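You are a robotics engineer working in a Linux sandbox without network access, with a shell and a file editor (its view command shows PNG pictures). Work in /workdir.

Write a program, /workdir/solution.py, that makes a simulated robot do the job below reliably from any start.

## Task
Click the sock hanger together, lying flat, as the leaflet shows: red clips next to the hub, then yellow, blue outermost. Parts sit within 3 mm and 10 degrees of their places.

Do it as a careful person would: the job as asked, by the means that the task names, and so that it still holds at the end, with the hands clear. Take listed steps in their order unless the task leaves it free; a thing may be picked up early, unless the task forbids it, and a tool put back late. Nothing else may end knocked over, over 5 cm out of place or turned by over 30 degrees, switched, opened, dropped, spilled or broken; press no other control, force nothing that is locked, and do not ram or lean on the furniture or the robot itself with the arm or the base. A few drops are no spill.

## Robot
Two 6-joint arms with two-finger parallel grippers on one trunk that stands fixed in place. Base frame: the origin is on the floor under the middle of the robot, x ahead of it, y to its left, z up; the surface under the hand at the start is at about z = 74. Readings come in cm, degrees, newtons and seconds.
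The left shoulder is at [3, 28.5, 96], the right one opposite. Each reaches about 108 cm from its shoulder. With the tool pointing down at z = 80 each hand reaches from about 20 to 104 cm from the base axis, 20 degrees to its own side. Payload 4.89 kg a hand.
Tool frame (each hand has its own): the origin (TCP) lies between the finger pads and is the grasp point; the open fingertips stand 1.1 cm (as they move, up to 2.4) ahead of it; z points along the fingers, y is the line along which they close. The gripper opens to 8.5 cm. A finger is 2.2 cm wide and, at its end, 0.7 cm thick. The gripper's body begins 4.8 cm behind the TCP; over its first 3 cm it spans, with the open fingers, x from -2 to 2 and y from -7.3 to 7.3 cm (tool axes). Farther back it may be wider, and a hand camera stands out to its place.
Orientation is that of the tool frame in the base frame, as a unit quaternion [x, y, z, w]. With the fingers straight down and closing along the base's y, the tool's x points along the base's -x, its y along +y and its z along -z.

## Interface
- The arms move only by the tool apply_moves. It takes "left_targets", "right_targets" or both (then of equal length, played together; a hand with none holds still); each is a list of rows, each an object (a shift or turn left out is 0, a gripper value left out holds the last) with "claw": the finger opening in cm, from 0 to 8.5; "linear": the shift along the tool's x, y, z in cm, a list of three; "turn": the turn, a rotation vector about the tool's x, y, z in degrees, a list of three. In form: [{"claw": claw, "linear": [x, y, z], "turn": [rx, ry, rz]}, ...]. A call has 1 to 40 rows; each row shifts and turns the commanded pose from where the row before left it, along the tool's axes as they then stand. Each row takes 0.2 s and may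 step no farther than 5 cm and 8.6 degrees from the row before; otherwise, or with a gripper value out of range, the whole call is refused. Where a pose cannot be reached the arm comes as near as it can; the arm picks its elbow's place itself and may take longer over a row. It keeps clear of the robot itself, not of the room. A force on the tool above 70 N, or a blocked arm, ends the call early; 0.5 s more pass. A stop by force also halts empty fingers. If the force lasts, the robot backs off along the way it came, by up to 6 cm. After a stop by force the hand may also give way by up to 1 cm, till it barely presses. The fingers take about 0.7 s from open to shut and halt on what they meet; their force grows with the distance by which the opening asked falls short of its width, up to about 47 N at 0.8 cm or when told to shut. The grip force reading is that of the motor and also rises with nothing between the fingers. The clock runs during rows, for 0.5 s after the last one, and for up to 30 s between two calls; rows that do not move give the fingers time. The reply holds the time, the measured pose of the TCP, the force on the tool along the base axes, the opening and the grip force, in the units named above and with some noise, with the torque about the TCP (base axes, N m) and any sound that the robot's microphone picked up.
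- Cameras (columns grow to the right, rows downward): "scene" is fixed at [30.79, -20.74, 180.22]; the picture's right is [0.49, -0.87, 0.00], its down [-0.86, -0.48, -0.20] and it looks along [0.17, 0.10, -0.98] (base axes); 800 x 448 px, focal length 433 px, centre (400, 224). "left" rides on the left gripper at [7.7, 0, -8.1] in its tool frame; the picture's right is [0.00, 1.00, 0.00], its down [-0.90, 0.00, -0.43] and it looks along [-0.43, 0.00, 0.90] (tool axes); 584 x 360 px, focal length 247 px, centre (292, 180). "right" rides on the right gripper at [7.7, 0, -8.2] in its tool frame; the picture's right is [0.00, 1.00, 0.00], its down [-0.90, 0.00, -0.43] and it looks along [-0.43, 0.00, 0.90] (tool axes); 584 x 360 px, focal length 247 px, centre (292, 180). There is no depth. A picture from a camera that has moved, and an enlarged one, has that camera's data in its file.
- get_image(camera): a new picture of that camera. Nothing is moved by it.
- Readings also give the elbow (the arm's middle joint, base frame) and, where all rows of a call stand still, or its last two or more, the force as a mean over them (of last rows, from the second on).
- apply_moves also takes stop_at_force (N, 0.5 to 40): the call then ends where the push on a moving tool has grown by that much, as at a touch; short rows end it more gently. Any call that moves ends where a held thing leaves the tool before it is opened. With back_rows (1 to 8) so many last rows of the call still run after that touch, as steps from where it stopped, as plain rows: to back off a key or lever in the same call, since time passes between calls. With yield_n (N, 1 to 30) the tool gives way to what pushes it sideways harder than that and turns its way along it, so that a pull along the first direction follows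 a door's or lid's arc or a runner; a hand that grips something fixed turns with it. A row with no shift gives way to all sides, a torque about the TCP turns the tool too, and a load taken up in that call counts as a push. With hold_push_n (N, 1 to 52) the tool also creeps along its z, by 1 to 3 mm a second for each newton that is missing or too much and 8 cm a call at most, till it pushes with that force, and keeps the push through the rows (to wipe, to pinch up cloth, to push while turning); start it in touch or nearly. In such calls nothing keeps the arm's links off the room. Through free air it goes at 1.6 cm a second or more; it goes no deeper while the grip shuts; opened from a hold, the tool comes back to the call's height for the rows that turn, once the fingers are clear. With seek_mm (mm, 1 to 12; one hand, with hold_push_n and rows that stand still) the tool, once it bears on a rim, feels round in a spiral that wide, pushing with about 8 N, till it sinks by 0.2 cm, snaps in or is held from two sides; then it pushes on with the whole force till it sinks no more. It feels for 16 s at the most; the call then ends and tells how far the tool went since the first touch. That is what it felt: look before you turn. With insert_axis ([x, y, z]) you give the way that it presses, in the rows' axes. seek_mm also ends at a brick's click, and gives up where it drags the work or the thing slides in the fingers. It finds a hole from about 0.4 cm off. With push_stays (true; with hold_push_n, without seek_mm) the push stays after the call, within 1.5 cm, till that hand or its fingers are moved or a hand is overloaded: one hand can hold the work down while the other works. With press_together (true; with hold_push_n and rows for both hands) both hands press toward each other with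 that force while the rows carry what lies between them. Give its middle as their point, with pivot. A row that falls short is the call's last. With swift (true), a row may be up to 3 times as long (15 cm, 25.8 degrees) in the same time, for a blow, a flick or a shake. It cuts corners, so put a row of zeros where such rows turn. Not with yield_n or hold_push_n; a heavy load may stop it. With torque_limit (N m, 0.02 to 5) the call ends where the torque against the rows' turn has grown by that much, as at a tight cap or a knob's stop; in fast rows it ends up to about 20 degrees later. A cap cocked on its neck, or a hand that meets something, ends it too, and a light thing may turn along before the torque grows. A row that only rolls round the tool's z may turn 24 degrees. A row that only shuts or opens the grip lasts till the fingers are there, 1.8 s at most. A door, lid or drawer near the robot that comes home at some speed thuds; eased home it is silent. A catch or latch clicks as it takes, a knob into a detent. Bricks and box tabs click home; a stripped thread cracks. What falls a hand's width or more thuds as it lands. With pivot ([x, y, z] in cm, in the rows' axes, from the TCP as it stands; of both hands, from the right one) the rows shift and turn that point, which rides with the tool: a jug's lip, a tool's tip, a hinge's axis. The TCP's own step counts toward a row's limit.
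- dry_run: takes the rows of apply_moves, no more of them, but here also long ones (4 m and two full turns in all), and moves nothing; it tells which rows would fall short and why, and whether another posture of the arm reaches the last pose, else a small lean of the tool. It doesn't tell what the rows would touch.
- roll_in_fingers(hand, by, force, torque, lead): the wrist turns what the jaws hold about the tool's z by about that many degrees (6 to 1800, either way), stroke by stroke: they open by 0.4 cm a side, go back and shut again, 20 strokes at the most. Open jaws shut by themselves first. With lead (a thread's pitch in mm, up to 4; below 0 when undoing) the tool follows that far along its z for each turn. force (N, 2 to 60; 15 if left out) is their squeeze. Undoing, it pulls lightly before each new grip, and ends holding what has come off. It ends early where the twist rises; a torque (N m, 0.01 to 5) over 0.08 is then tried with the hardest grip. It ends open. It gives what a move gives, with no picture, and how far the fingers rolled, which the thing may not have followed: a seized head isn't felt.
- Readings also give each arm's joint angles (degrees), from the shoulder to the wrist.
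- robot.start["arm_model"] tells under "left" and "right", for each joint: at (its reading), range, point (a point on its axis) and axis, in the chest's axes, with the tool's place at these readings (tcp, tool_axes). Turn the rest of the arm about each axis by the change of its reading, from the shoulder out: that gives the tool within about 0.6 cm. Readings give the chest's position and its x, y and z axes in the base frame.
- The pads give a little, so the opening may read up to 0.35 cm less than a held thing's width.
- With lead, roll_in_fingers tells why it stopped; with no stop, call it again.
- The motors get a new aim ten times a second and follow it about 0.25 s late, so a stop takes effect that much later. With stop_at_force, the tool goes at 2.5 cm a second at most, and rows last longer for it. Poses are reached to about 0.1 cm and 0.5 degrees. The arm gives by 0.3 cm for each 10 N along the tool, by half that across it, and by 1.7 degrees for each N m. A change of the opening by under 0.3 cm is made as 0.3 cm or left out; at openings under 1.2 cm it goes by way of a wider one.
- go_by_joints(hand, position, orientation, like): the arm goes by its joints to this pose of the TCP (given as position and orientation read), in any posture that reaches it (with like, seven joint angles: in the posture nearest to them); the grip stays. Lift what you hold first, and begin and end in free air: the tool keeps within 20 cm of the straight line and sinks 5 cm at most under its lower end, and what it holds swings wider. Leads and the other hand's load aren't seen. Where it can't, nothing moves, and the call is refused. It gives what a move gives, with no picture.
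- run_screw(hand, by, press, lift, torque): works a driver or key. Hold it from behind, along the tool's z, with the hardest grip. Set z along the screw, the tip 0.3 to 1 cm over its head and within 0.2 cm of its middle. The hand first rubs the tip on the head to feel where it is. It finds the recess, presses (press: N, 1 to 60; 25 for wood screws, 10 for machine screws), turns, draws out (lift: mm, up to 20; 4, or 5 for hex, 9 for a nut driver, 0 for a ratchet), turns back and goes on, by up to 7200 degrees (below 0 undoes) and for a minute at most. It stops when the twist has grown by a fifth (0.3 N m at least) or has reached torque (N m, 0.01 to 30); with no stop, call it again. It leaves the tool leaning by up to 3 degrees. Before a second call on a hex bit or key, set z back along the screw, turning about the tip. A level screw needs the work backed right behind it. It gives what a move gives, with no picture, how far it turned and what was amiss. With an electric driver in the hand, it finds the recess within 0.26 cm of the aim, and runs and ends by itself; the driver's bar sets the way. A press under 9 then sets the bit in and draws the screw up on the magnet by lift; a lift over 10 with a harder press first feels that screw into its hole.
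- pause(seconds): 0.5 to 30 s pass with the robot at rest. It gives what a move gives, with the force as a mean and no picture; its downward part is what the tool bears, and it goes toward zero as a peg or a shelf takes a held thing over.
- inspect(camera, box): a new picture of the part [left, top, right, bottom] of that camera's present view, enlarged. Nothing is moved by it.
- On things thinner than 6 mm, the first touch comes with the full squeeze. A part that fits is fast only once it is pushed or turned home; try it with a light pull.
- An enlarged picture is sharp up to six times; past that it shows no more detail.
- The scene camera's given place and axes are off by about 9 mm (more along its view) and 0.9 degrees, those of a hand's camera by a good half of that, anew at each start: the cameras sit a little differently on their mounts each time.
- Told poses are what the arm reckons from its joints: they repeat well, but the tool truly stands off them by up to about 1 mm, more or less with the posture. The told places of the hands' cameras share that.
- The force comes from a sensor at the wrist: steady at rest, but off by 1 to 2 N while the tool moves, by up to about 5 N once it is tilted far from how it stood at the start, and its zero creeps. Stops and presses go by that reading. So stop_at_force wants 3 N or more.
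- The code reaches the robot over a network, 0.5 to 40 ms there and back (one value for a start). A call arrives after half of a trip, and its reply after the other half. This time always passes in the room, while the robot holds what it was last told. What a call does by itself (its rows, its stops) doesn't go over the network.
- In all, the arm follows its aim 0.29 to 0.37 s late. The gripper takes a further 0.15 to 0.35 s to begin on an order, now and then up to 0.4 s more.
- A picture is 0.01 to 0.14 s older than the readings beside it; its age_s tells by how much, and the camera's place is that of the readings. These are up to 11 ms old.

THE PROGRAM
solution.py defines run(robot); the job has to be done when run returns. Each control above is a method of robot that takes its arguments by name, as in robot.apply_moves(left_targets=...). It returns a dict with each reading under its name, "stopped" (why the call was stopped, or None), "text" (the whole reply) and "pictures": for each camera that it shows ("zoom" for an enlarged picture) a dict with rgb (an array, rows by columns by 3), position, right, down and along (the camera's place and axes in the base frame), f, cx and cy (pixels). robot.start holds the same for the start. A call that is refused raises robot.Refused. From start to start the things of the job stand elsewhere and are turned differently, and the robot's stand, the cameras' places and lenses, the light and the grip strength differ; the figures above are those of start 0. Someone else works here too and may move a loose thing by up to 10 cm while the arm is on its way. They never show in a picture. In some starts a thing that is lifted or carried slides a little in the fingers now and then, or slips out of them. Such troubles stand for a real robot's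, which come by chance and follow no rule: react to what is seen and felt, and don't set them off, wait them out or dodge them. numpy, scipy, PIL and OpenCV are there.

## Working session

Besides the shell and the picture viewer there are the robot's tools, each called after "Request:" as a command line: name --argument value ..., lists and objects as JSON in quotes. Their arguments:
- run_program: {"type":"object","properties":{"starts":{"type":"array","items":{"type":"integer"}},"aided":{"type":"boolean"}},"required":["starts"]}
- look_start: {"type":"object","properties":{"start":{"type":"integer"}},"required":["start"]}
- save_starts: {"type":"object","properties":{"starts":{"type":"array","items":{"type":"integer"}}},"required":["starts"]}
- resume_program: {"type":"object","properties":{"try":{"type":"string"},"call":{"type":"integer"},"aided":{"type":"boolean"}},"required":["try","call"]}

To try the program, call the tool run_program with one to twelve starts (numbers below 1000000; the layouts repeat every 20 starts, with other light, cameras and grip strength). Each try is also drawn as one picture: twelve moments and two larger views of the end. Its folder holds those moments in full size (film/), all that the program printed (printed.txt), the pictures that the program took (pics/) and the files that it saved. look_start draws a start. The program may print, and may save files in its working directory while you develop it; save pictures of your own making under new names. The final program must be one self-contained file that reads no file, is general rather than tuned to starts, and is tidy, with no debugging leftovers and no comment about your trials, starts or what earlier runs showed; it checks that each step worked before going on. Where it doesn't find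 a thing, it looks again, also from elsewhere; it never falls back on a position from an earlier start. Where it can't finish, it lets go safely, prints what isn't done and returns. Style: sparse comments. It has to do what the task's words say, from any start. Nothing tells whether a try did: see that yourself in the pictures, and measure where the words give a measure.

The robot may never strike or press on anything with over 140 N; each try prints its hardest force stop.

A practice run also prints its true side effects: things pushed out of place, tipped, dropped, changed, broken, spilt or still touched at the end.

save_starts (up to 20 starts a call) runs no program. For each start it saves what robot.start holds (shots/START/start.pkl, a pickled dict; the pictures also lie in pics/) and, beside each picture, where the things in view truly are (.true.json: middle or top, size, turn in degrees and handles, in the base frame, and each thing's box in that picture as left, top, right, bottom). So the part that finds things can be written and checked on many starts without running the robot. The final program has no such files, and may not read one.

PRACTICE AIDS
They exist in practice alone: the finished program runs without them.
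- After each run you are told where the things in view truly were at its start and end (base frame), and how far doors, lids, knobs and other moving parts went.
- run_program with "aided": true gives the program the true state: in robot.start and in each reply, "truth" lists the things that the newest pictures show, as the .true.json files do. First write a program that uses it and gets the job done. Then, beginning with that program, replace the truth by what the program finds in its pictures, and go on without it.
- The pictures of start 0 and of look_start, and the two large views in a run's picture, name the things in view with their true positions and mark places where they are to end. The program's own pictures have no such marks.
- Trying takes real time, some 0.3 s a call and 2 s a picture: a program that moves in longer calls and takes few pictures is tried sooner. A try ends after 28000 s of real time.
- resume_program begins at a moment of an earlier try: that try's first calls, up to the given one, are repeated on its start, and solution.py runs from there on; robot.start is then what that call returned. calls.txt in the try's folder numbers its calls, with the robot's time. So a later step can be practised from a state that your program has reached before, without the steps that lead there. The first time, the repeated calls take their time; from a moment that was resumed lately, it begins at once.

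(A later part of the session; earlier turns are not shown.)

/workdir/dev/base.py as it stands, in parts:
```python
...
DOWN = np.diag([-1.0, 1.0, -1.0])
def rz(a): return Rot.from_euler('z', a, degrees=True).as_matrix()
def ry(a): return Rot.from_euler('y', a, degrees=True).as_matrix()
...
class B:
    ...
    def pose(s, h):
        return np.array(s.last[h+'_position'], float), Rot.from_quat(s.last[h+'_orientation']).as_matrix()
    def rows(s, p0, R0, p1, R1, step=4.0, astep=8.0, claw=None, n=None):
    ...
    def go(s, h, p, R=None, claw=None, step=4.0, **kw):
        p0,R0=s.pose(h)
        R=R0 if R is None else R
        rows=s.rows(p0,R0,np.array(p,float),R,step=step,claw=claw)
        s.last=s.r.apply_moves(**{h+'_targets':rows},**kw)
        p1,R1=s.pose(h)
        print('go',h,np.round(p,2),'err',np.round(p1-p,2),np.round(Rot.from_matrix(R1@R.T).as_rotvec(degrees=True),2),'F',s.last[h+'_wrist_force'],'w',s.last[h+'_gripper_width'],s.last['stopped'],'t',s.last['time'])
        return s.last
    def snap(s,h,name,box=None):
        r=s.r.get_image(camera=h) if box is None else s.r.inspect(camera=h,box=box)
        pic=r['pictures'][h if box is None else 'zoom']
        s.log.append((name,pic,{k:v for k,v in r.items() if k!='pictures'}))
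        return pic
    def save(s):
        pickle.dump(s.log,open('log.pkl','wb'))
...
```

View /tmp/m.png

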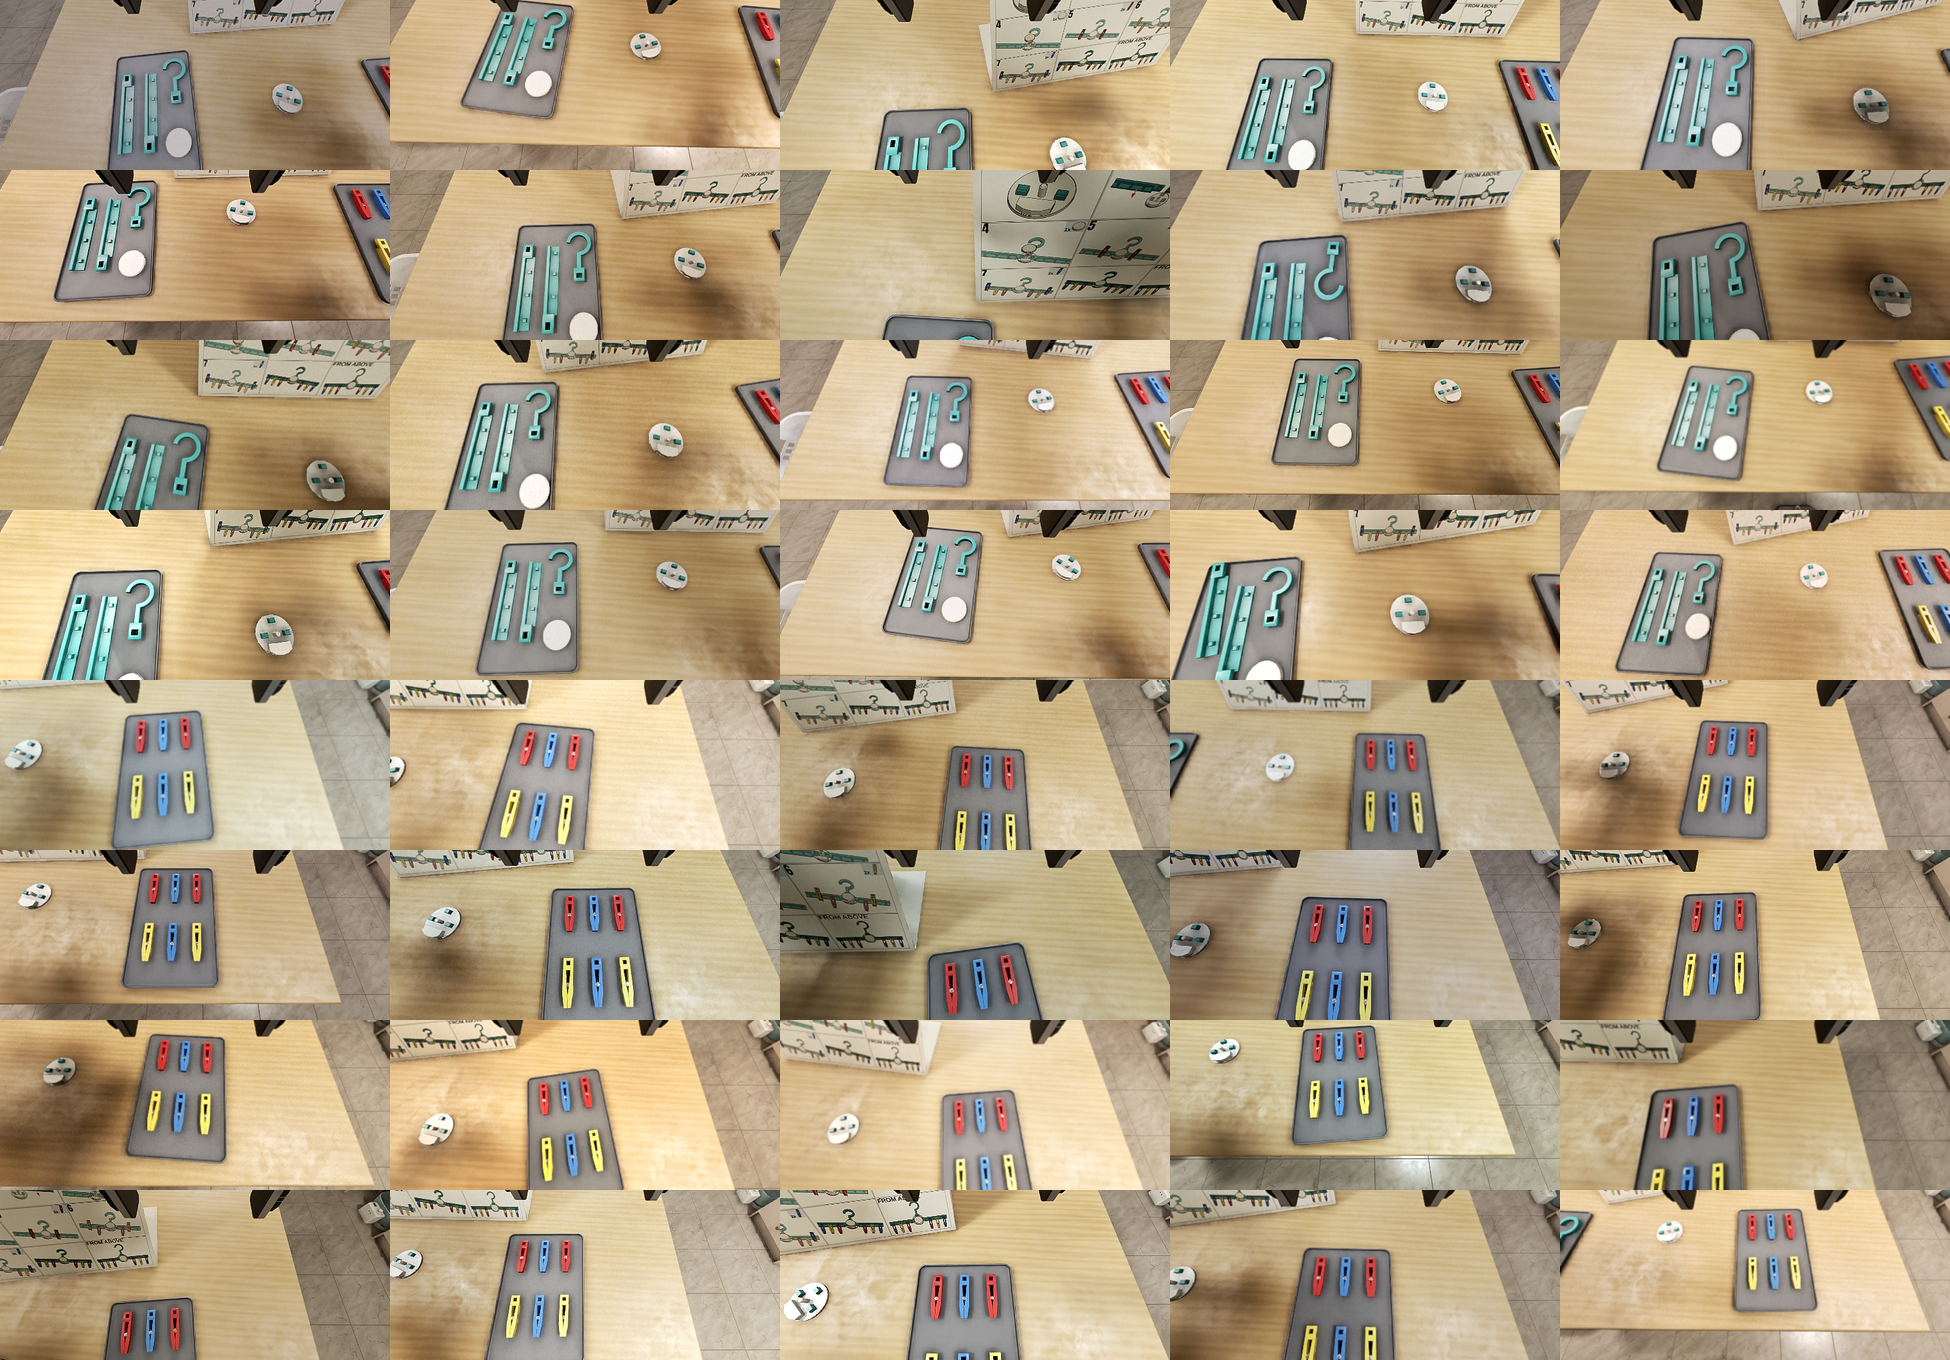

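```bash
cd /workdir; cat > /tmp/a.py <<'E'
import json,pickle,numpy as np
for s in range(20):
    T={}
    for c in ['scene','left','right']:
        for x in json.load(open(f'shots/{s}/pics/000_{c}.true.json'))['things']:
            T[(x['name'],tuple(x['centre']))]=x
    tr={k[0]:x for k,x in T.items() if 'tray' in k[0]}
    out=[]
    for (n,c),x in T.items():
        if 'tray' in n or 'leaf' in n or n=='hanger hub': continue
        t=tr['grey clip tray' if 'clip' in n else 'grey arm tray']
        a=np.radians(t['yaw']); d=np.array(c[:2])-t['centre'][:2]
        out.append('%s(%.0f,%.0f,%d,t%d)'%(n[:8].replace(' ',''),d[0]*np.cos(a)+d[1]*np.sin(a),-d[0]*np.sin(a)+d[1]*np.cos(a),(x['yaw']-t['yaw'])%360,x['tilt']))
    print(s,' '.join(sorted(out)))
E
python3 /tmp/a.py
```

```text
0 bluesoc(0,-5,0,t0) bluesoc(0,8,0,t0) hangerh(5,6,0,t0) hubcove(5,-7,0,t0) lefthan(-6,0,90,t0) redsock(-5,8,0,t0) redsock(5,8,0,t0) rightha(-1,-0,90,t0) yellows(-5,-5,0,t0) yellows(5,-5,0,t0)
1 bluesoc(-0,-5,0,t0) bluesoc(0,8,0,t0) hangerh(5,6,0,t0) hubcove(5,-8,0,t0) lefthan(-6,0,90,t0) redsock(-5,8,0,t0) redsock(5,8,0,t0) rightha(-1,-0,90,t0) yellows(-5,-5,0,t0) yellows(5,-5,0,t0)
2 bluesoc(-0,-5,0,t0) bluesoc(-0,8,0,t0) hangerh(5,6,0,t0) hubcove(5,-8,0,t0) lefthan(-6,0,90,t0) redsock(-5,8,0,t0) redsock(5,8,0,t0) rightha(-1,-0,90,t0) yellows(-5,-5,0,t0) yellows(5,-5,0,t0)
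3 bluesoc(-0,-5,0,t0) bluesoc(0,8,0,t0) hangerh(5,6,0,t0) hubcove(5,-8,0,t0) lefthan(-6,0,90,t0) redsock(-5,8,0,t0) redsock(5,8,0,t0) rightha(-1,-0,90,t0) yellows(-5,-5,0,t0) yellows(5,-5,0,t0)
4 bluesoc(-0,-5,0,t0) bluesoc(0,8,0,t0) hangerh(5,6,0,t0) hubcove(5,-8,0,t0) lefthan(-6,0,90,t0) redsock(-5,8,0,t0) redsock(5,8,0,t0) rightha(-1,-0,90,t0) yellows(-5,-5,0,t0) yellows(5,-5,0,t0)
5 bluesoc(-0,-5,0,t0) bluesoc(0,8,0,t0) hangerh(5,6,0,t0) hubcove(5,-7,0,t0) lefthan(-6,0,90,t0) redsock(-5,8,0,t0) redsock(5,8,0,t0) rightha(-1,-0,90,t0) yellows(-5,-5,0,t0) yellows(5,-5,0,t0)
6 bluesoc(-0,-5,0,t0) bluesoc(0,8,0,t0) hangerh(5,6,0,t0) hubcove(6,-8,41,t0) lefthan(-6,0,90,t0) redsock(-5,8,0,t0) redsock(5,8,0,t0) rightha(-1,-0,90,t0) yellows(-5,-5,0,t0) yellows(5,-5,0,t0)
7 bluesoc(-0,-5,0,t0) bluesoc(0,8,0,t0) hangerh(5,6,0,t0) hubcove(5,-7,0,t0) lefthan(-6,0,90,t0) redsock(-5,8,0,t0) redsock(5,8,0,t0) rightha(-1,-0,90,t0) yellows(-5,-5,0,t0) yellows(5,-5,0,t0)
8 bluesoc(-0,-5,0,t0) bluesoc(-0,8,0,t0) hangerh(6,6,173,t0) hubcove(5,-8,0,t0) lefthan(-6,0,90,t0) redsock(-5,8,0,t0) redsock(5,8,0,t0) rightha(-1,-0,90,t0) yellows(-5,-5,0,t0) yellows(5,-5,0,t0)
9 bluesoc(-0,-5,0,t0) bluesoc(-0,8,0,t0) hangerh(5,6,0,t0) hubcove(5,-8,0,t0) lefthan(-6,0,90,t0) redsock(-5,8,0,t0) redsock(5,8,0,t0) rightha(-1,-0,90,t0) yellows(-5,-5,0,t0) yellows(5,-5,0,t0)
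10 bluesoc(-0,8,0,t0) bluesoc(0,-5,0,t0) hangerh(5,6,0,t0) hubcove(5,-8,0,t0) lefthan(-6,0,90,t0) redsock(-5,8,0,t0) redsock(5,8,0,t0) rightha(-1,-0,90,t0) yellows(-5,-5,0,t0) yellows(5,-5,0,t0)
11 bluesoc(-0,-5,0,t0) bluesoc(-0,8,0,t0) hangerh(5,6,0,t0) hubcove(6,-9,289,t0) lefthan(-6,0,90,t0) redsock(-5,8,0,t0) redsock(5,8,0,t0) rightha(-1,-0,90,t0) yellows(-5,-5,0,t0) yellows(5,-5,0,t0)
12 bluesoc(-0,-5,0,t0) bluesoc(0,8,0,t0) hangerh(5,6,0,t0) hubcove(5,-8,0,t0) lefthan(-6,0,90,t0) redsock(-5,8,0,t0) redsock(5,8,0,t0) rightha(-0,-0,90,t0) yellows(-5,-5,0,t0) yellows(5,-5,0,t0)
13 bluesoc(0,-5,0,t0) bluesoc(0,8,0,t0) hangerh(5,6,0,t0) hubcove(5,-7,0,t0) lefthan(-6,0,90,t0) redsock(-5,8,0,t0) redsock(5,8,0,t0) rightha(-0,-0,90,t0) yellows(-5,-5,0,t0) yellows(5,-5,0,t0)
14 bluesoc(-0,8,0,t0) bluesoc(0,-5,0,t0) hangerh(5,6,0,t0) hubcove(5,-7,0,t0) lefthan(-6,0,90,t0) redsock(-5,8,0,t0) redsock(5,8,0,t0) rightha(-0,-0,90,t0) yellows(-5,-5,0,t0) yellows(5,-5,0,t0)
15 bluesoc(-0,8,0,t0) bluesoc(0,-5,0,t0) hangerh(5,6,0,t0) hubcove(5,-8,0,t0) lefthan(-6,0,90,t0) redsock(-5,8,0,t0) redsock(5,8,0,t0) rightha(-1,-0,90,t0) yellows(-5,-5,0,t0) yellows(5,-5,0,t0)
16 bluesoc(0,-5,0,t0) bluesoc(0,8,0,t0) hangerh(5,6,0,t0) hubcove(5,-7,0,t0) lefthan(-6,0,90,t0) redsock(-5,8,0,t0) redsock(5,8,0,t0) rightha(-1,-0,90,t0) yellows(-5,-5,0,t0) yellows(5,-5,0,t0)
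17 bluesoc(-0,-5,0,t0) bluesoc(0,8,0,t0) hangerh(5,6,0,t0) hubcove(5,-8,0,t0) lefthan(-6,0,90,t0) redsock(-5,8,0,t0) redsock(5,8,0,t0) rightha(-1,-0,90,t0) yellows(-5,-5,0,t0) yellows(5,-5,0,t0)
18 bluesoc(-0,-5,0,t0) bluesoc(-0,8,0,t0) hangerh(5,6,0,t0) hubcove(5,-7,0,t0) lefthan(-6,5,97,t0) redsock(-5,8,0,t0) redsock(5,8,0,t0) rightha(-1,-0,90,t0) yellows(-5,-5,0,t0) yellows(5,-5,0,t0)
19 bluesoc(-0,8,0,t0) bluesoc(0,-5,0,t0) hangerh(5,6,0,t0) hubcove(6,-4,247,t0) lefthan(-6,0,90,t0) redsock(-5,8,0,t0) redsock(5,8,0,t0) rightha(-0,-0,90,t0) yellows(-5,-5,0,t0) yellows(5,-5,0,t0)
```

```bash
cd /workdir; cat > dev/vis0.py <<'E'
import numpy as np, cv2
from scipy.spatial.transform import Rotation as Rot
UP=np.array([0,0,1.0])
def unit(v):
    v=np.asarray(v,float); return v/(np.linalg.norm(v,axis=-1,keepdims=True)+1e-12)
def frame(p=(0,0,0),yaw=0.0,R=None):
    T=np.eye(4); T[:3,3]=p
    T[:3,:3]=Rot.from_euler('z',yaw,degrees=True).as_matrix() if R is None else R
    return T
def nudge(d): return frame(d[:3],R=Rot.from_rotvec(d[3:]).as_matrix())
def gap(T): return np.r_[T[:3,3],Rot.from_matrix(T[:3,:3]).as_rotvec()]
def at(T,P): return np.asarray(P,float)@T[:3,:3].T+T[:3,3]
inv=np.linalg.inv
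class Shape:
    def __init__(s,counts=None):
        s.rows=[]; s.solids=[]; s.counts=[] if counts is None else list(counts); s.k=0
    def edge(s,a,b,n1,n2,r=0.0,pitch=0.15):
        a,b=np.array(a,float),np.array(b,float); L=np.linalg.norm(b-a)
        if s.k>=len(s.counts): s.counts.append(max(1,int(round((L-2*r)/(pitch if L<4 else 2*pitch)))))
        n=s.counts[s.k]; s.k+=1
        m=min(0.3,(r+0.04)/L)
        for t in m+(1-2*m)*(np.arange(n)+0.5)/n:
            s.rows.append(np.r_[a+t*(b-a),unit(b-a),unit(n1),unit(n2),r])
    def prism(s,poly,z0,z1,r=0.0,inset=0.0,top=True,bottom=True,posts=True,solid=True):
        p=np.array(poly,float); e=unit(np.roll(p,-1,0)-p)
        out=np.c_[e[:,1],-e[:,0],np.zeros(len(p))]
        prev=np.roll(out,1,0)
        q=p-inset*((out+prev)/(1+(out*prev).sum(1))[:,None])[:,:2]
        N=unit(out*(z1-z0)+UP*inset)
        for i in range(len(p)):
            j=(i+1)%len(p)
            if top is not False: s.edge([*q[i],z1],[*q[j],z1],UP if top is True else out[i]*top[0]+UP*top[1],N[i],r)
            if bottom: s.edge([*p[i],z0],[*p[j],z0],-UP,N[i],r)
            if posts: s.edge([*p[i],z0],[*q[i],z1],N[i-1],N[i],r)
        if solid: s.solids.append(np.r_[np.c_[N,(N*np.c_[p,np.full(len(p),z0)]).sum(1)],[[0,0,1,z1],[0,0,-1,-z0]]])
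    def stud(s,x,y,hx,hy,z0,z1,z2,c):
        s.prism(rect(x-hx,x+hx,y-hy,y+hy),z0,z1,top=(z2-z1,c))
        s.prism(rect(x-hx,x+hx,y-hy,y+hy),z1,z2,inset=c,bottom=False,posts=False)
    def eye(s,hx,hy,z):
        p=np.array(rect(-hx,hx,-hy,hy))
        for a,b in zip(p,np.roll(p,-1,0)):
            s.edge([*a,z],[*b,z],UP,[*-(a+b),0],0,0.07)
    def ring(s,x,y,R,z,n1,n2,r=0.0,a0=0,a1=360,n=48):
        for a in np.radians(a0+(a1-a0)*(np.arange(n)+0.5)/n):
            o=np.array([np.cos(a),np.sin(a),0])
            s.rows.append(np.r_[np.array([x,y,z])+R*o,-o[1],o[0],0,unit(n1[0]*o+n1[1]*UP),unit(n2[0]*o+n2[1]*UP),r])
    def disc(s,R,z0,z1,z2,c,n=48,x=0,y=0):
        s.ring(x,y,R,z0,(0,-1),(1,0),n=n)
        if c:
            s.ring(x,y,R,z1,(1,0),(z2-z1,c),n=n); s.ring(x,y,R-c,z2,(0,1),(z2-z1,c),n=n)
        else: s.ring(x,y,R,z1,(1,0),(0,1),n=n)
        a=np.arange(14)*2*np.pi/14
        s.prism(np.c_[x+R*np.cos(a),y+R*np.sin(a)],z0,z1,top=False,bottom=False,posts=False)
    def done(s):
        A=np.array(s.rows); s.P,s.T,s.N1,s.N2,s.r=A[:,:3],A[:,3:6],A[:,6:9],A[:,9:12],A[:,12]
        return s
def rect(x0,x1,y0,y1):
    x0,x1=sorted((x0,x1)); y0,y1=sorted((y0,y1))
    return [(x0,y0),(x1,y0),(x1,y1),(x0,y1)]
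def blocked(P,C,solids,grow=0.0):
    hit=np.zeros(len(P),bool); D=C-P
    for S in solids:
        num=S[:,3]+grow-P@S[:,:3].T; den=D@S[:,:3].T
        den=np.where(np.abs(den)<1e-9,1e-9,den); t=num/den
        hit|=np.maximum(np.where(den<0,t,0).max(1),0)<np.where(den>0,t,1).min(1)
    return hit
def outline(sh,C):
    V=unit(C-sh.P); f1=(V*sh.N1).sum(1); f2=(V*sh.N2).sum(1)
    sil=(f1>0)!=(f2>0)
    mid=unit(sh.N1+sh.N2)
    m=unit(np.cross(sh.T,V)); m*=np.sign((m*mid).sum(1))[:,None]
    m=np.where(sil[:,None],m,mid)
    P=sh.P+sh.r[:,None]*(m-(sh.N1+sh.N2)/(1+(sh.N1*sh.N2).sum(1))[:,None])
    return P,sil,np.maximum(f1,f2)>0.12,mid,np.minimum(np.abs(f1),np.abs(f2))
class View:
    def __init__(s,pic,fix=np.eye(4)):
        s.rgb=pic['rgb']; s.f,s.cx,s.cy=pic['f'],pic['cx'],pic['cy']
        R=Rot.from_matrix(np.array([pic['right'],pic['down'],pic['along']]).T).as_matrix()
        s.told=frame(pic['position'],R=R); s.T=s.told@fix
        c=s.rgb.astype(np.float32)
        s.F=np.dstack([c.mean(2),1.5*(c[...,0]-c[...,1]),1.5*(c[...,2]-c[...,:2].mean(2))])
        s.F=cv2.GaussianBlur(s.F,(0,0),0.8)
    def pix(s,Q): return s.f*Q[...,:2]/Q[...,2:]+(s.cx-0.5,s.cy-0.5)
    def project(s,P): return s.pix(at(inv(s.T),P))
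def sample(v,sh,pose,others=()):
    M=inv(v.T)@pose; C=inv(M)[:3,3]
    P,sil,vis,mid,_=outline(sh,C)
    vis&=sil|(sh.r==0)
    vis&=~blocked(sh.P+0.03*mid+0.02*unit(C-sh.P),C,sh.solids)
    Q=at(M,P); u=v.pix(Q); t=unit(v.pix(at(M,P+0.01*sh.T))-u); n=np.c_[-t[:,1],t[:,0]]
    h,w=v.rgb.shape[:2]
    vis&=(u[:,0]>4)&(u[:,0]<w-5)&(u[:,1]>4)&(u[:,1]<h-5)&(Q[:,2]>1)
    i=np.flatnonzero(vis)
    return i,P[i],u[i],n[i],sil[i]
def peaks(v,u,n,reach):
    k=int(np.ceil(reach))+2; s=np.arange(-k,k+1,dtype=float); t=np.c_[-n[:,1],n[:,0]]
    prof=0
    for o in (-2,0,2):
        g=(u[:,None]+s[None,:,None]*n[:,None]+o*t[:,None]).astype(np.float32)
        prof=prof+cv2.remap(v.F,g[...,0],g[...,1],cv2.INTER_LINEAR,borderMode=cv2.BORDER_REPLICATE)/3
    G=np.linalg.norm(prof[:,2:]-prof[:,:-2],axis=2)/2
    a,b,c=G[:,:-2],G[:,1:-1],G[:,2:]; s=s[2:-2]
    sc=np.where((b>=a)&(b>c)&(b>2.0),np.sqrt(b)*np.exp(-0.5*(s/(0.7*reach))**2),0)
    j=sc.argmax(1); r=np.arange(len(u)); a,b,c=a[r,j],b[r,j],c[r,j]
    return s[j]+np.clip(0.5*(a-c)/np.minimum(a-2*b+c,-1e-6),-.5,.5),np.where(sc[r,j]>0,b,0)
def fit(v,sh,pose,sig,reaches=(0.4,0.3,0.2,0.12,0.08,0.06,0.05,0.05)):
    p0=pose; W=np.diag(1/np.array(sig,float)**2)
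    for reach in reaches:
        i,P,u,n,sil=sample(v,sh,pose)
        M=inv(v.T)@pose; Q=at(M,P); k=v.f/np.median(Q[:,2])
        d,g=peaks(v,u,n,max(1.5,reach*k))
        a=np.c_[n,-(n*Q[:,:2]).sum(1)/Q[:,2]]*(v.f/Q[:,2:])@M[:3,:3]
        J=np.c_[a,np.cross(P,a)]; x=np.zeros(6); e0=gap(inv(p0)@pose); c=max(0.7,0.3*reach*k)
        for _ in range(5):
            w=np.minimum(g/12,1)/(1+((d-J@x)/c)**2)**(2 if _>1 else 0.5)/(3*c)**2
            H=J.T@(w[:,None]*J)
            x=np.linalg.solve(H+W,J.T@(w*d)-W@e0)
        pose=pose@nudge(x)
    res=d-J@x
    return pose,dict(i=i,obs=u+d[:,None]*n,n=n,g=g,res=res,H=H,k=k,score=np.mean((g>0)&(np.abs(res)<max(1,0.025*k))))
def draw(v,sh,pose,scale=2,img=None,col=(255,0,255)):
    img=cv2.resize(v.rgb,None,fx=scale,fy=scale,interpolation=cv2.INTER_CUBIC) if img is None else img
    i,P,u,n,sil=sample(v,sh,pose)
    for q in u: cv2.circle(img,tuple(np.round(((q+0.5)*scale-0.5)*8).astype(int)),8,col,-1,cv2.LINE_AA,3)
    return img

PAR=dict(
 hub=dict(R=3.5,z=0.5,sx=2.15,sy=2.4,hx=0.6,hy=0.45,z1=1.1,z2=1.3,c=0.12,pr=0.4,p1=2.0,p2=2.1,pc=0.1,bx=2.0,by=-1.35,by1=-2.7,bx2=1.0,by2=-3.25,by3=-3.4,bz=1.4,br=0.08),
 arm=dict(t0=-1.2,t1=1.9,ty=1.07,z0=0.5,z1=1.4,r=0.1,hx=0.63,hy=0.49,p0=1.55,p1=15.8,py=-1.6,pz=0.4,pr=0.06,ry=0.3,ry1=1.05,rr=0.1,s0=5.0,s1=9.5,s2=14.0,sy=-0.8,sh=0.35,sz1=0.95,sz2=1.1,sc=0.1),
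 hook=dict(t0=-1.1,t1=1.55,tx=1.1,z0=0.5,z1=1.4,r=0.1,hx=0.63,hy=0.49,sx=0.47,s1=4.9,sz=1.4,cy=7.25,cx=0.0,Ro=2.85,Ri=1.95,rr=0.1,sz0=0.0),
 cover=dict(R=2.7,z1=0.85,z2=1.0,c=0.18),
 clip=dict(t0=-1.2,t1=0.82,tx=0.87,z0=0.4,z1=1.2,r=0.08,h=0.39,bx=0.9,b0=-1.15,b1=-4.8,b2=-7.05,tipx=0.57,ix=0.4,i1=-4.9,py=-3.55,pr=0.3))
def make(kind,q,counts=None,side=1):
    q=type('Q',(),q); s=Shape(counts)
    if kind=='hub':
        s.disc(q.R,0,q.z,q.z,0,n=72); s.disc(q.pr,q.z,q.p1,q.p2,q.pc,n=12)
        for x,y in((q.sx,0),(-q.sx,0),(0,q.sy)): s.stud(x,y,q.hx,q.hy,q.z,q.z1,q.z2,q.c)
        s.prism([(q.bx,q.by),(-q.bx,q.by),(-q.bx,q.by1),(-q.bx2,q.by2),(0,q.by3),(q.bx2,q.by2),(q.bx,q.by1)],q.z,q.bz,q.br)
    if kind=='arm':
        s.prism(rect(side*q.t0,side*q.t1,-q.ty,q.ty),q.z0,q.z1,q.r); s.eye(q.hx,q.hy,q.z1)
        s.prism(rect(side*q.p0,side*q.p1,q.py,q.ry1),0,q.pz,q.pr,top=False,posts=False)
        s.edge((side*q.p0,q.py,q.pz),(side*q.p1,q.py,q.pz),UP,(0,-1,0),q.pr)
        s.edge((side*q.p1,q.py,q.pz),(side*q.p1,q.ry,q.pz),UP,(side,0,0),q.pr)
        s.edge((side*q.p0,q.py,q.pz),(side*q.p0,-q.ty,q.pz),UP,(-side,0,0),q.pr)
        s.prism(rect(side*q.p0,side*q.p1,q.ry,q.ry1),0,q.z1,q.rr,bottom=False)
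        for x in(q.s0,q.s1,q.s2): s.stud(side*x,q.sy,q.sh,q.sh,q.pz,q.sz1,q.sz2,q.sc)
    if kind=='hook':
        s.prism(rect(-q.tx,q.tx,q.t0,q.t1),q.z0,q.z1,q.r); s.eye(q.hx,q.hy,q.z1)
        s.prism(rect(-q.sx,q.sx,q.t1-0.1,q.s1),q.sz0,q.sz,q.rr)
        for z,k in((0,-1),(q.sz,1)):
            s.ring(q.cx,q.cy,q.Ro,z,(1,0),(0,k),q.rr,-75,170,50); s.ring(q.cx,q.cy,q.Ri,z,(-1,0),(0,k),q.rr,-80,170,40)
        A=np.radians(np.linspace(-90,174,12))
        for a,b in zip(A,A[1:]):
            s.prism([(q.cx+R*np.cos(t),q.cy+R*np.sin(t)) for R,t in((q.Ri+.03,a),(q.Ro,a),(q.Ro,b),(q.Ri+.03,b))],0,q.sz,top=False,bottom=False,posts=False)
    if kind=='cover': s.disc(q.R,0,q.z1,q.z2,q.c,n=72)
    if kind=='clip':
        s.prism(rect(-q.tx,q.tx,q.t0,q.t1),q.z0,q.z1,q.r); s.eye(q.h,q.h,q.z1)
        s.prism([(q.bx,q.b0),(-q.bx,q.b0),(-q.bx,q.b1),(-q.tipx,q.b2),(q.tipx,q.b2),(q.bx,q.b1)],0,q.z1)
        for k in(1,-1): s.edge((k*q.ix,q.b0,q.z1),(k*(q.ix*0.4+0.0)+k*0.0,q.b0+0.6*(q.i1-q.b0),q.z1),UP,(-k,0,0))
        s.ring(0,q.py,q.pr,q.z1,(1,0),(0,1),n=12)
    return s.done()
E
cat > /tmp/t1.py <<'E'
import sys; sys.path.insert(0,'/workdir/dev')
from vis0 import *
import pickle
from PIL import Image
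log=pickle.load(open('/workdir/runs/004_start3/log.pkl','rb'))
P0={'right hanger armz':('arm',frame((51.3-7.3,40.6+0.27,74.5),0)),'hanger hookz':('hook',frame((57.4-4.5,34.7,74.5),-90)),'hub coverz':('cover',frame((44,34.8,74.5),0)),'clipz':('clip',frame((59.2+3.1,-17.35,74.5),-91)),'hubz':('hub',frame((56.1,5.8,74),-95))}
ims=[];seen={}
for name,pic,rd in log:
    if name not in P0: continue
    kind,pose=P0[name]; sh=make(kind,PAR[kind]); v=View(pic)
    p,inf=fit(v,sh,pose,[1,1,.5,.01,.01,.05],reaches=(0.6,0.6,0.5,0.4,0.3,0.2,0.12,0.08,0.06,0.05,0.05))
    print(name,np.round(gap(inv(pose)@p),3),round(inf['score'],2),len(inf['i']))
    seen[name]=seen.get(name,0)+1
    ims.append(draw(v,sh,p,1))
W=Image.new('RGB',(584*4,360*7))
for k,i in enumerate(ims): W.paste(Image.fromarray(i),((k%4)*584,(k//4)*360))
W.save('/tmp/m.png')
E
python3 /tmp/t1.py
```

```text
right hanger armz [-0.313  0.091  0.323  0.001 -0.001 -0.004] 0.86 168
right hanger armz [-0.323  0.15  -0.019  0.001 -0.    -0.007] 0.9 107
right hanger armz [-0.358  0.212  0.03  -0.     0.002 -0.009] 1.0 83
hanger hookz [-0.143 -0.209  0.563 -0.001  0.    -0.01 ] 0.97 158
hanger hookz [-0.306 -0.272 -0.081 -0.     0.001 -0.021] 0.95 60
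hub coverz [-0.376  0.152 -0.138  0.001  0.     0.   ] 0.94 144
right hanger armz [-0.325  0.079  0.02   0.004  0.004  0.   ] 0.91 209
right hanger armz [-0.148  0.115 -0.044  0.002  0.007 -0.002] 1.0 132
right hanger armz [-0.28   0.157 -0.079  0.003  0.001 -0.004] 0.83 103
hanger hookz [-0.15  -0.444  0.28  -0.005  0.    -0.006] 0.85 201
hanger hookz [-0.181 -0.284 -0.237 -0.001  0.002 -0.004] 0.57 106
hub coverz [-0.072  0.15  -0.263  0.002  0.     0.   ] 0.77 154
right hanger armz [-0.237  0.005 -0.16   0.003  0.002 -0.003] 0.65 219
right hanger armz [-0.205  0.404 -0.128  0.001  0.001 -0.012] 0.55 146
right hanger armz [-0.225  0.147 -0.163 -0.001  0.004 -0.008] 0.59 146
hanger hookz [ 0.252 -0.135  0.169  0.001  0.     0.004] 0.72 199
hanger hookz [ 0.005 -0.186 -0.24  -0.003 -0.002 -0.01 ] 0.5 114
hub coverz [-0.221  0.173 -0.28   0.     0.002 -0.   ] 0.81 154
clipz [ 0.151 -0.377  0.45   0.    -0.    -0.005] 0.65 210
clipz [ 0.151 -0.389  0.557  0.001 -0.    -0.005] 0.69 123
clipz [ 0.174 -0.56  -0.039 -0.005 -0.    -0.014] 0.61 243
clipz [ 0.17  -0.654  0.032  0.002 -0.001 -0.011] 0.73 169
clipz [-0.441 -0.109 -0.111  0.005  0.001 -0.003] 0.7 286
clipz [ 0.096 -0.152 -0.018  0.002 -0.    -0.019] 0.27 207
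hubz [-0.141 -0.313 -0.176 -0.005  0.002 -0.008] 0.78 278
hubz [-0.162  0.002 -0.191  0.003 -0.003 -0.   ] 0.56 291
hubz [ 0.019  0.071 -0.22   0.006  0.003  0.007] 0.54 272
```

View /tmp/m.png

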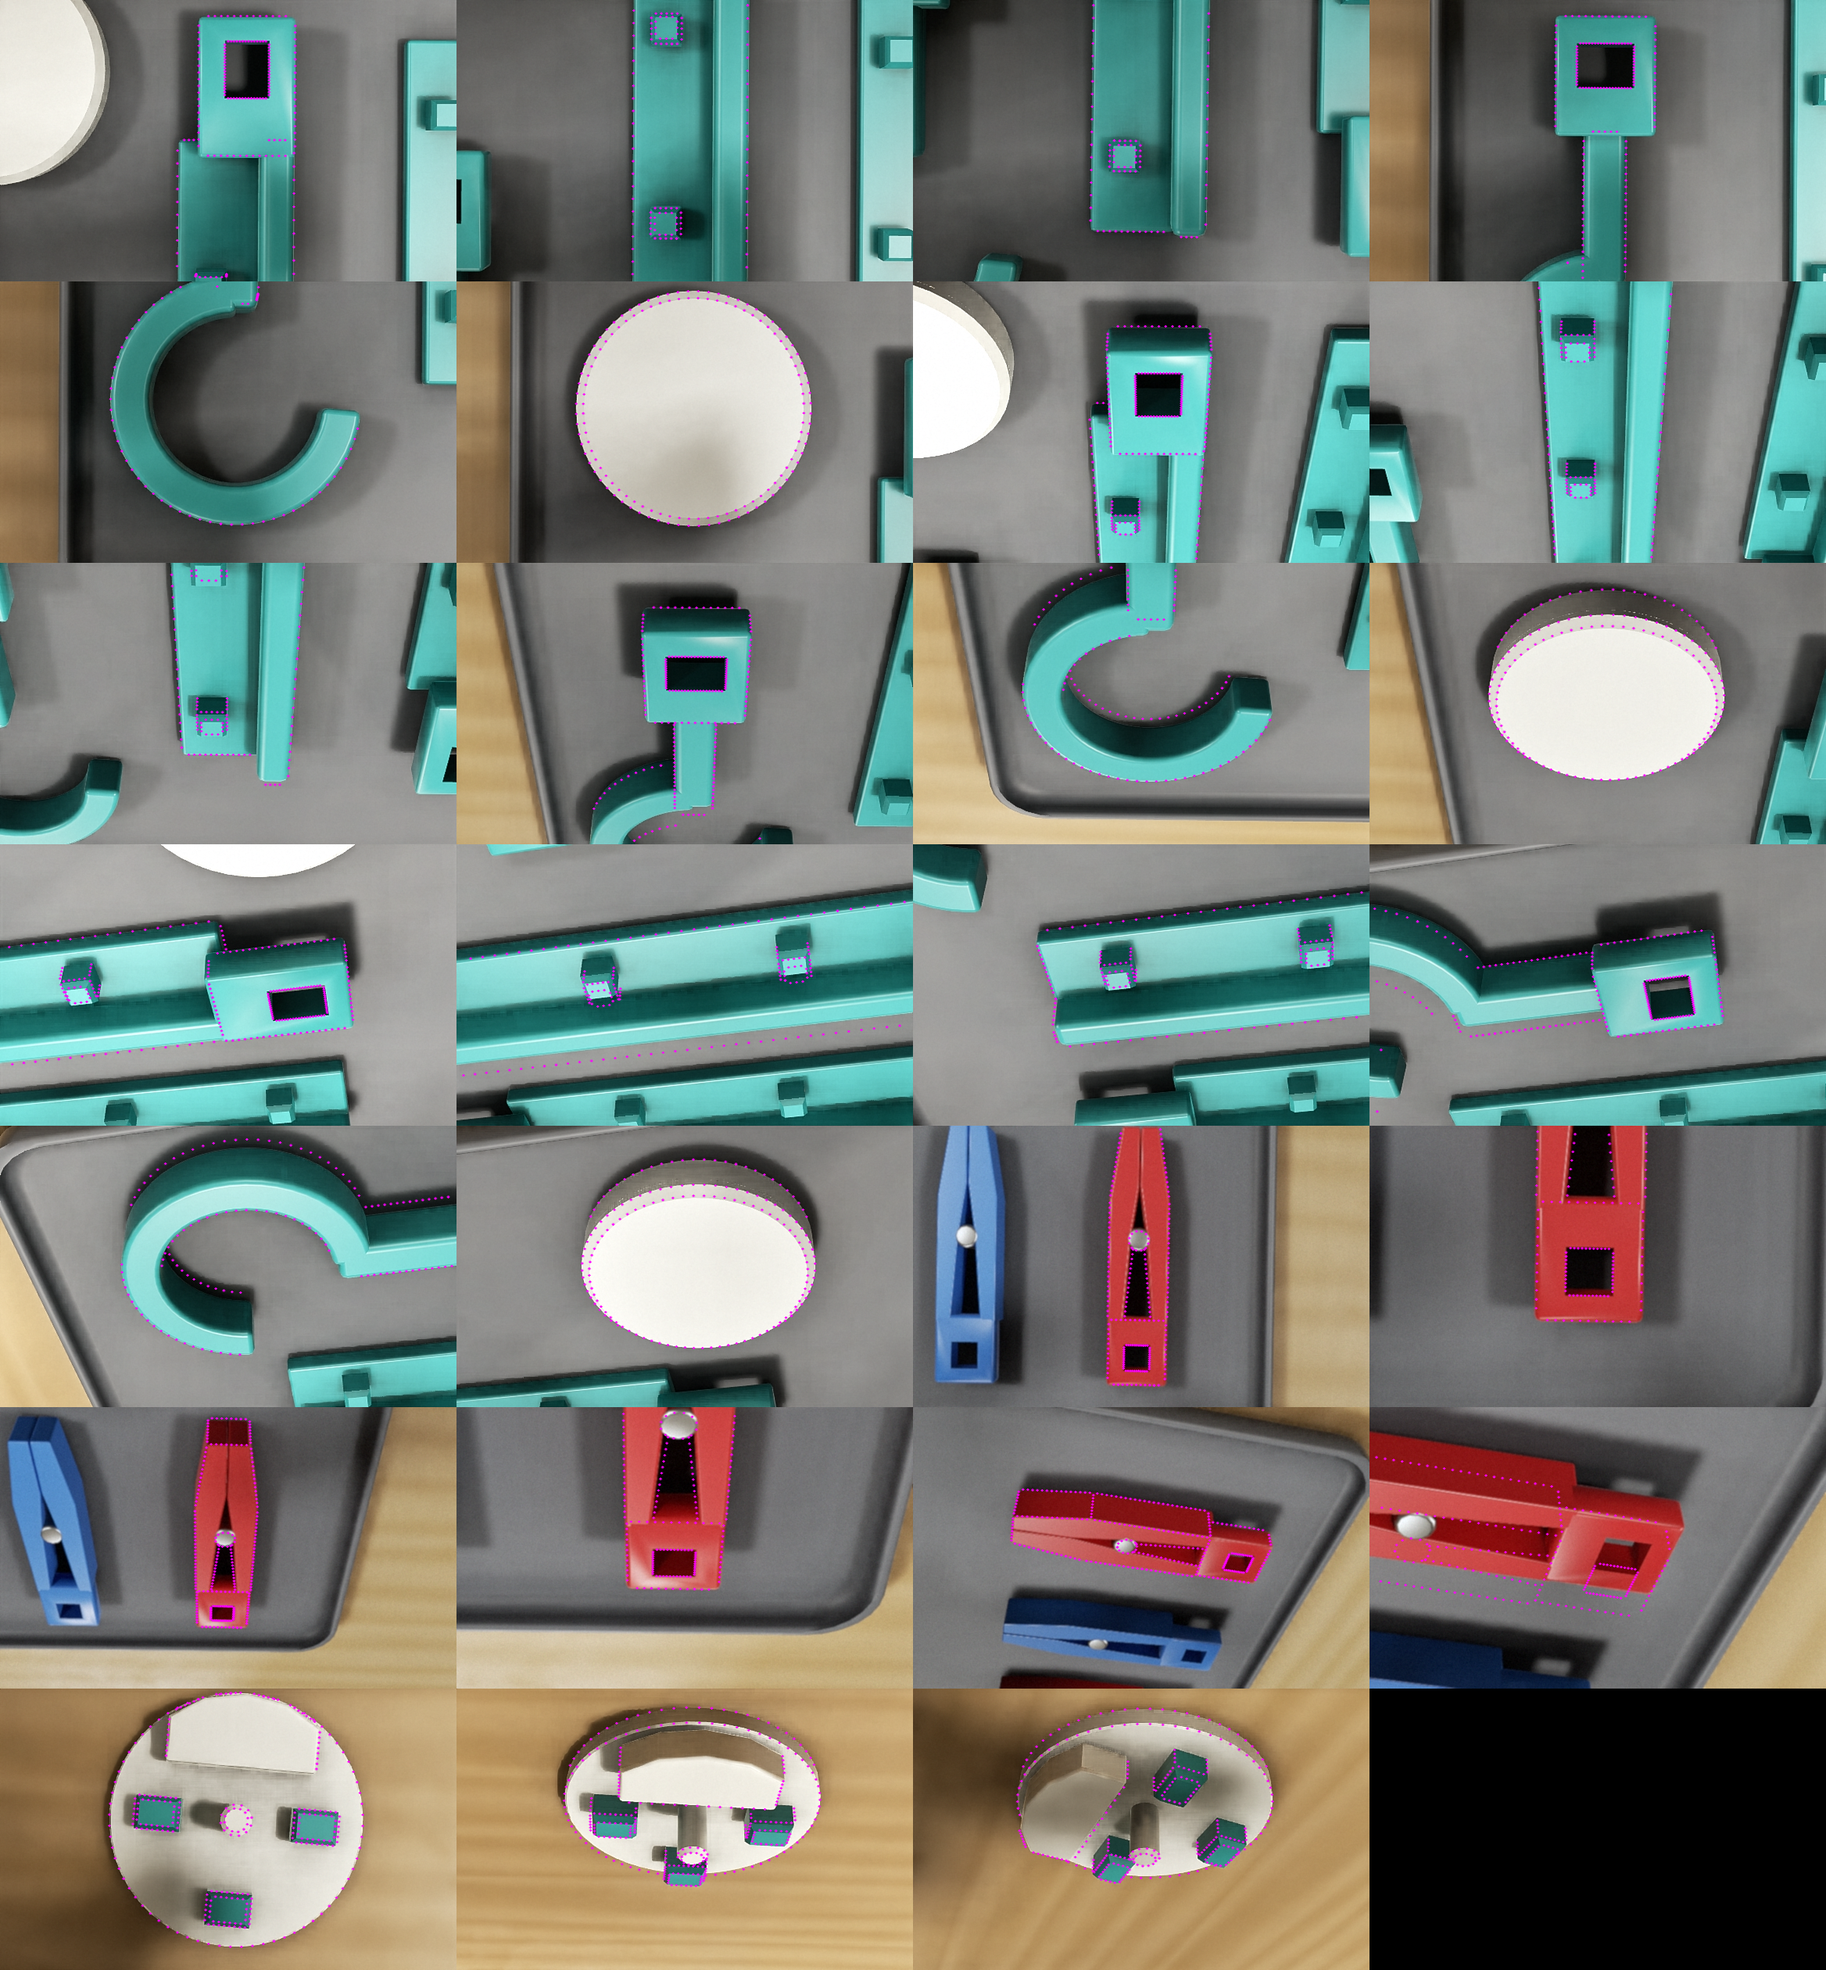

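```bash
cd /workdir; cat > dev/e3.py <<'E'
def run(robot):
    b=B(robot)
    T={}
    for t in robot.start['truth']: T.setdefault(t['name'],t)
    b.go('right',[45,-50,108])
    h='left'
    def view(name,P,d,tilt,az,w):
        P=np.array(P,float)
        R=rz(az)@ry(tilt)@DOWN
        al=R@np.array([-0.43,0,0.903])
        b.go(h,P-al*d-R@np.array([7.7,0,-8.1]),R)
        r=robot.pause(seconds=0.5); b.last=r
        print(r[h+'_position'])
        hh=w*360/584
        b.snap(h,name,[int(292-w/2),int(180-hh/2),int(292+w/2),int(180+hh/2)])
    for nm,offs,w in [('right hanger arm',[-4,4],170),('hanger hook',[0],190),('hub cover',[0],130),('hanger hub',[0],150),('red sock clip',[0],150)]:
        C=np.array(T[nm]['centre'])
        b.go(h,[C[0],C[1],92],DOWN)
        for tilt,az in [(25,0),(-20,0),(-15,45),(-25,90),(10,90),(-10,135),(0,20),(-15,-45),(-25,-90),(10,-90),(-10,-135),(0,-20)]:
            if abs(az)>100 and nm in('hanger hub','red sock clip'): tilt=0
            for o in offs: view(nm,C+[o,0,0],20,tilt,az,w)
    b.save()
E
cat dev/base.py dev/e3.py > solution.py
```

```text
(no output)
```

Request:
run_program --starts '[3]' --aided true

```text
start 3: the program ran to its end; ended at 226 s after 222 calls; force stops 0; side effects: none; picture: runs/005_start3/film.png
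truly, at the start (base frame, cm): hanger hub middle [56.1, 5.8, 75.0], turned -95.0 degrees; left hanger arm middle [51.7, 46.0, 75.2], turned 0.0 degrees; right hanger arm middle [51.3, 40.6, 75.2], turned 0.0 degrees; hanger hook middle [57.4, 34.7, 75.2], turned -90.0 degrees; hub cover middle [44.0, 34.8, 75.0], turned -90.0 degrees; red sock clip middle [59.2, -17.3, 75.1], turned -91.0 degrees; yellow sock clip middle [46.1, -27.4, 75.1], turned -91.0 degrees; blue sock clip middle [46.1, -22.2, 75.1], turned -91.0 degrees; red sock clip middle [59.0, -27.7, 75.1], turned -91.0 degrees; yellow sock clip middle [46.2, -17.0, 75.1], turned -91.0 degrees; blue sock clip middle [59.1, -22.5, 75.1], turned -91.0 degrees; grey clip tray middle [51.4, -22.3, 74.5], turned -91.0 degrees; grey arm tray middle [51.5, 40.0, 74.5], turned -90.0 degrees; sock hanger leaflet middle [82.7, 3.5, 87.3], turned -91.0 degrees
truly, at the end (base frame, cm): hanger hub middle [56.1, 5.8, 75.0], turned -95.0 degrees; left hanger arm middle [51.7, 46.0, 75.2], turned 0.0 degrees; right hanger arm middle [51.3, 40.6, 75.2], turned 0.0 degrees; hanger hook middle [57.4, 34.7, 75.2], turned -90.0 degrees; hub cover middle [44.0, 34.8, 75.0], turned -90.0 degrees; red sock clip middle [59.2, -17.3, 75.1], turned -91.0 degrees; yellow sock clip middle [46.1, -27.4, 75.1], turned -91.0 degrees; blue sock clip middle [46.1, -22.2, 75.1], turned -91.0 degrees; red sock clip middle [59.0, -27.7, 75.1], turned -91.0 degrees; yellow sock clip middle [46.2, -17.0, 75.1], turned -91.0 degrees; blue sock clip middle [59.1, -22.5, 75.1], turned -91.0 degrees; grey clip tray middle [51.4, -22.3, 74.5], turned -91.0 degrees; sock hanger leaflet middle [82.7, 3.5, 87.3], turned -91.0 degrees
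.04 -0.03] [-0.13  0.09  0.04] F [0.3, 0.0, -0.6] w 8.51 None t 169.0
[55.23, 5.48, 84.94]
go left [53.66  8.24 84.39] err [-0.    0.03 -0.01] [ 0.03  0.06 -0.06] F [0.6, -0.2, -0.2] w 8.51 None t 172.4
[53.65, 8.25, 84.38]
go left [56.1  10.82 83.65] err [ 0.03 -0.    0.07] [-0.16 -0.07 -0.32] F [0.1, -0.2, -0.5] w 8.51 None t 175.2
[56.12, 10.81, 83.7]
go left [56.1   4.96 84.96] err [-0.02 -0.05 -0.05] [ 0.3  -0.07 -0.09] F [0.3, 0.2, -0.2] w 8.51 None t 177.8
[56.1, 4.91, 84.92]
go left [56.74  6.44 84.96] err [ 0.01  0.06 -0.  ] [-0.11 -0.04  0.18] F [0.0, -0.3, 0.2] w 8.51 None t 180.6
[56.76, 6.5, 84.98]
go left [55.25  6.11 84.96] err [ 0.01  0.02 -0.01] [ 0.32 -0.17 -0.15] F [0.1, -0.1, -0.1] w 8.51 None t 185.2
[55.27, 6.14, 84.94]
go left [ 59.2 -17.3  92. ] err [ 0.02 -0.08  0.05] [0.   0.11 0.11] F [-0.3, 0.3, -0.5] w 8.51 None t 188.2
go left [ 62.59 -17.3   84.51] err [-0.03  0.02  0.06] [-0.2   0.07  0.16] F [-0.1, 0.6, 0.2] w 8.51 None t 189.6
[62.57, -17.29, 84.52]
go left [ 54.95 -17.3   84.15] err [0.03 0.09 0.04] [ 0.   -0.04  0.  ] F [0.3, -0.1, -0.5] w 8.51 None t 192.4
[54.98, -17.24, 84.17]
go left [ 56.76 -19.74  84.49] err [0.03 0.06 0.01] [ 0.12 -0.    0.07] F [-0.4, 0.1, -0.3] w 8.51 None t 195.2
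[56.79, -19.68, 84.49]
go left [ 59.2  -22.32  83.75] err [-0.14  0.09 -0.02] [-0.5  -0.14 -0.86] F [0.1, -0.5, -0.2] w 8.51 None t 198.2
[59.05, -22.21, 83.74]
go left [ 59.2  -16.46  85.06] err [0.06 0.02 0.03] [ 0.1  -0.34 -0.21] F [0.4, 0.0, -0.4] w 8.51 None t 200.9
[59.23, -16.46, 85.08]
go left [ 59.84 -17.94  85.06] err [ 0.05  0.01 -0.06] [-0.27  0.24  0.33] F [0.3, 0.2, 0.3] w 8.51 None t 203.7
[59.88, -17.92, 85.03]
go left [ 58.35 -17.61  85.06] err [-0.09 -0.   -0.05] [-0.02  0.11 -0.08] F [0.3, -0.3, -0.2] w 8.51 None t 208.3
[58.26, -17.6, 85.0]
go left [ 56.76 -14.86  84.49] err [ 0.02 -0.05  0.06] [ 0.26 -0.05 -0.29] F [0.4, -0.7, -0.2] w 8.51 None t 211.7
[56.84, -14.87, 84.53]
go left [ 59.2  -12.28  83.75] err [-0.01  0.03  0.06] [-0.32 -0.12  0.19] F [-0.2, -0.2, -0.5] w 8.51 None t 214.5
[59.17, -12.26, 83.79]
go left [ 59.2  -18.14  85.06] err [-0.02 -0.02 -0.03] [ 0.23 -0.18  0.15] F [0.1, 0.0, -0.3] w 8.51 None t 217.3
[59.18, -18.14, 85.03]
go left [ 59.84 -16.66  85.06] err [-0.02  0.   -0.06] [ 0.    0.   -0.23] F [0.1, -0.6, -0.3] w 8.51 None t 220.1
[59.82, -16.68, 85.01]
go left [ 58.35 -16.99  85.06] err [ 0.02 -0.01 -0.08] [ 0.    0.   -0.04] F [0.2, 0.1, -0.4] w 8.51 None t 224.7
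[58.38, -17.0, 84.99]
```

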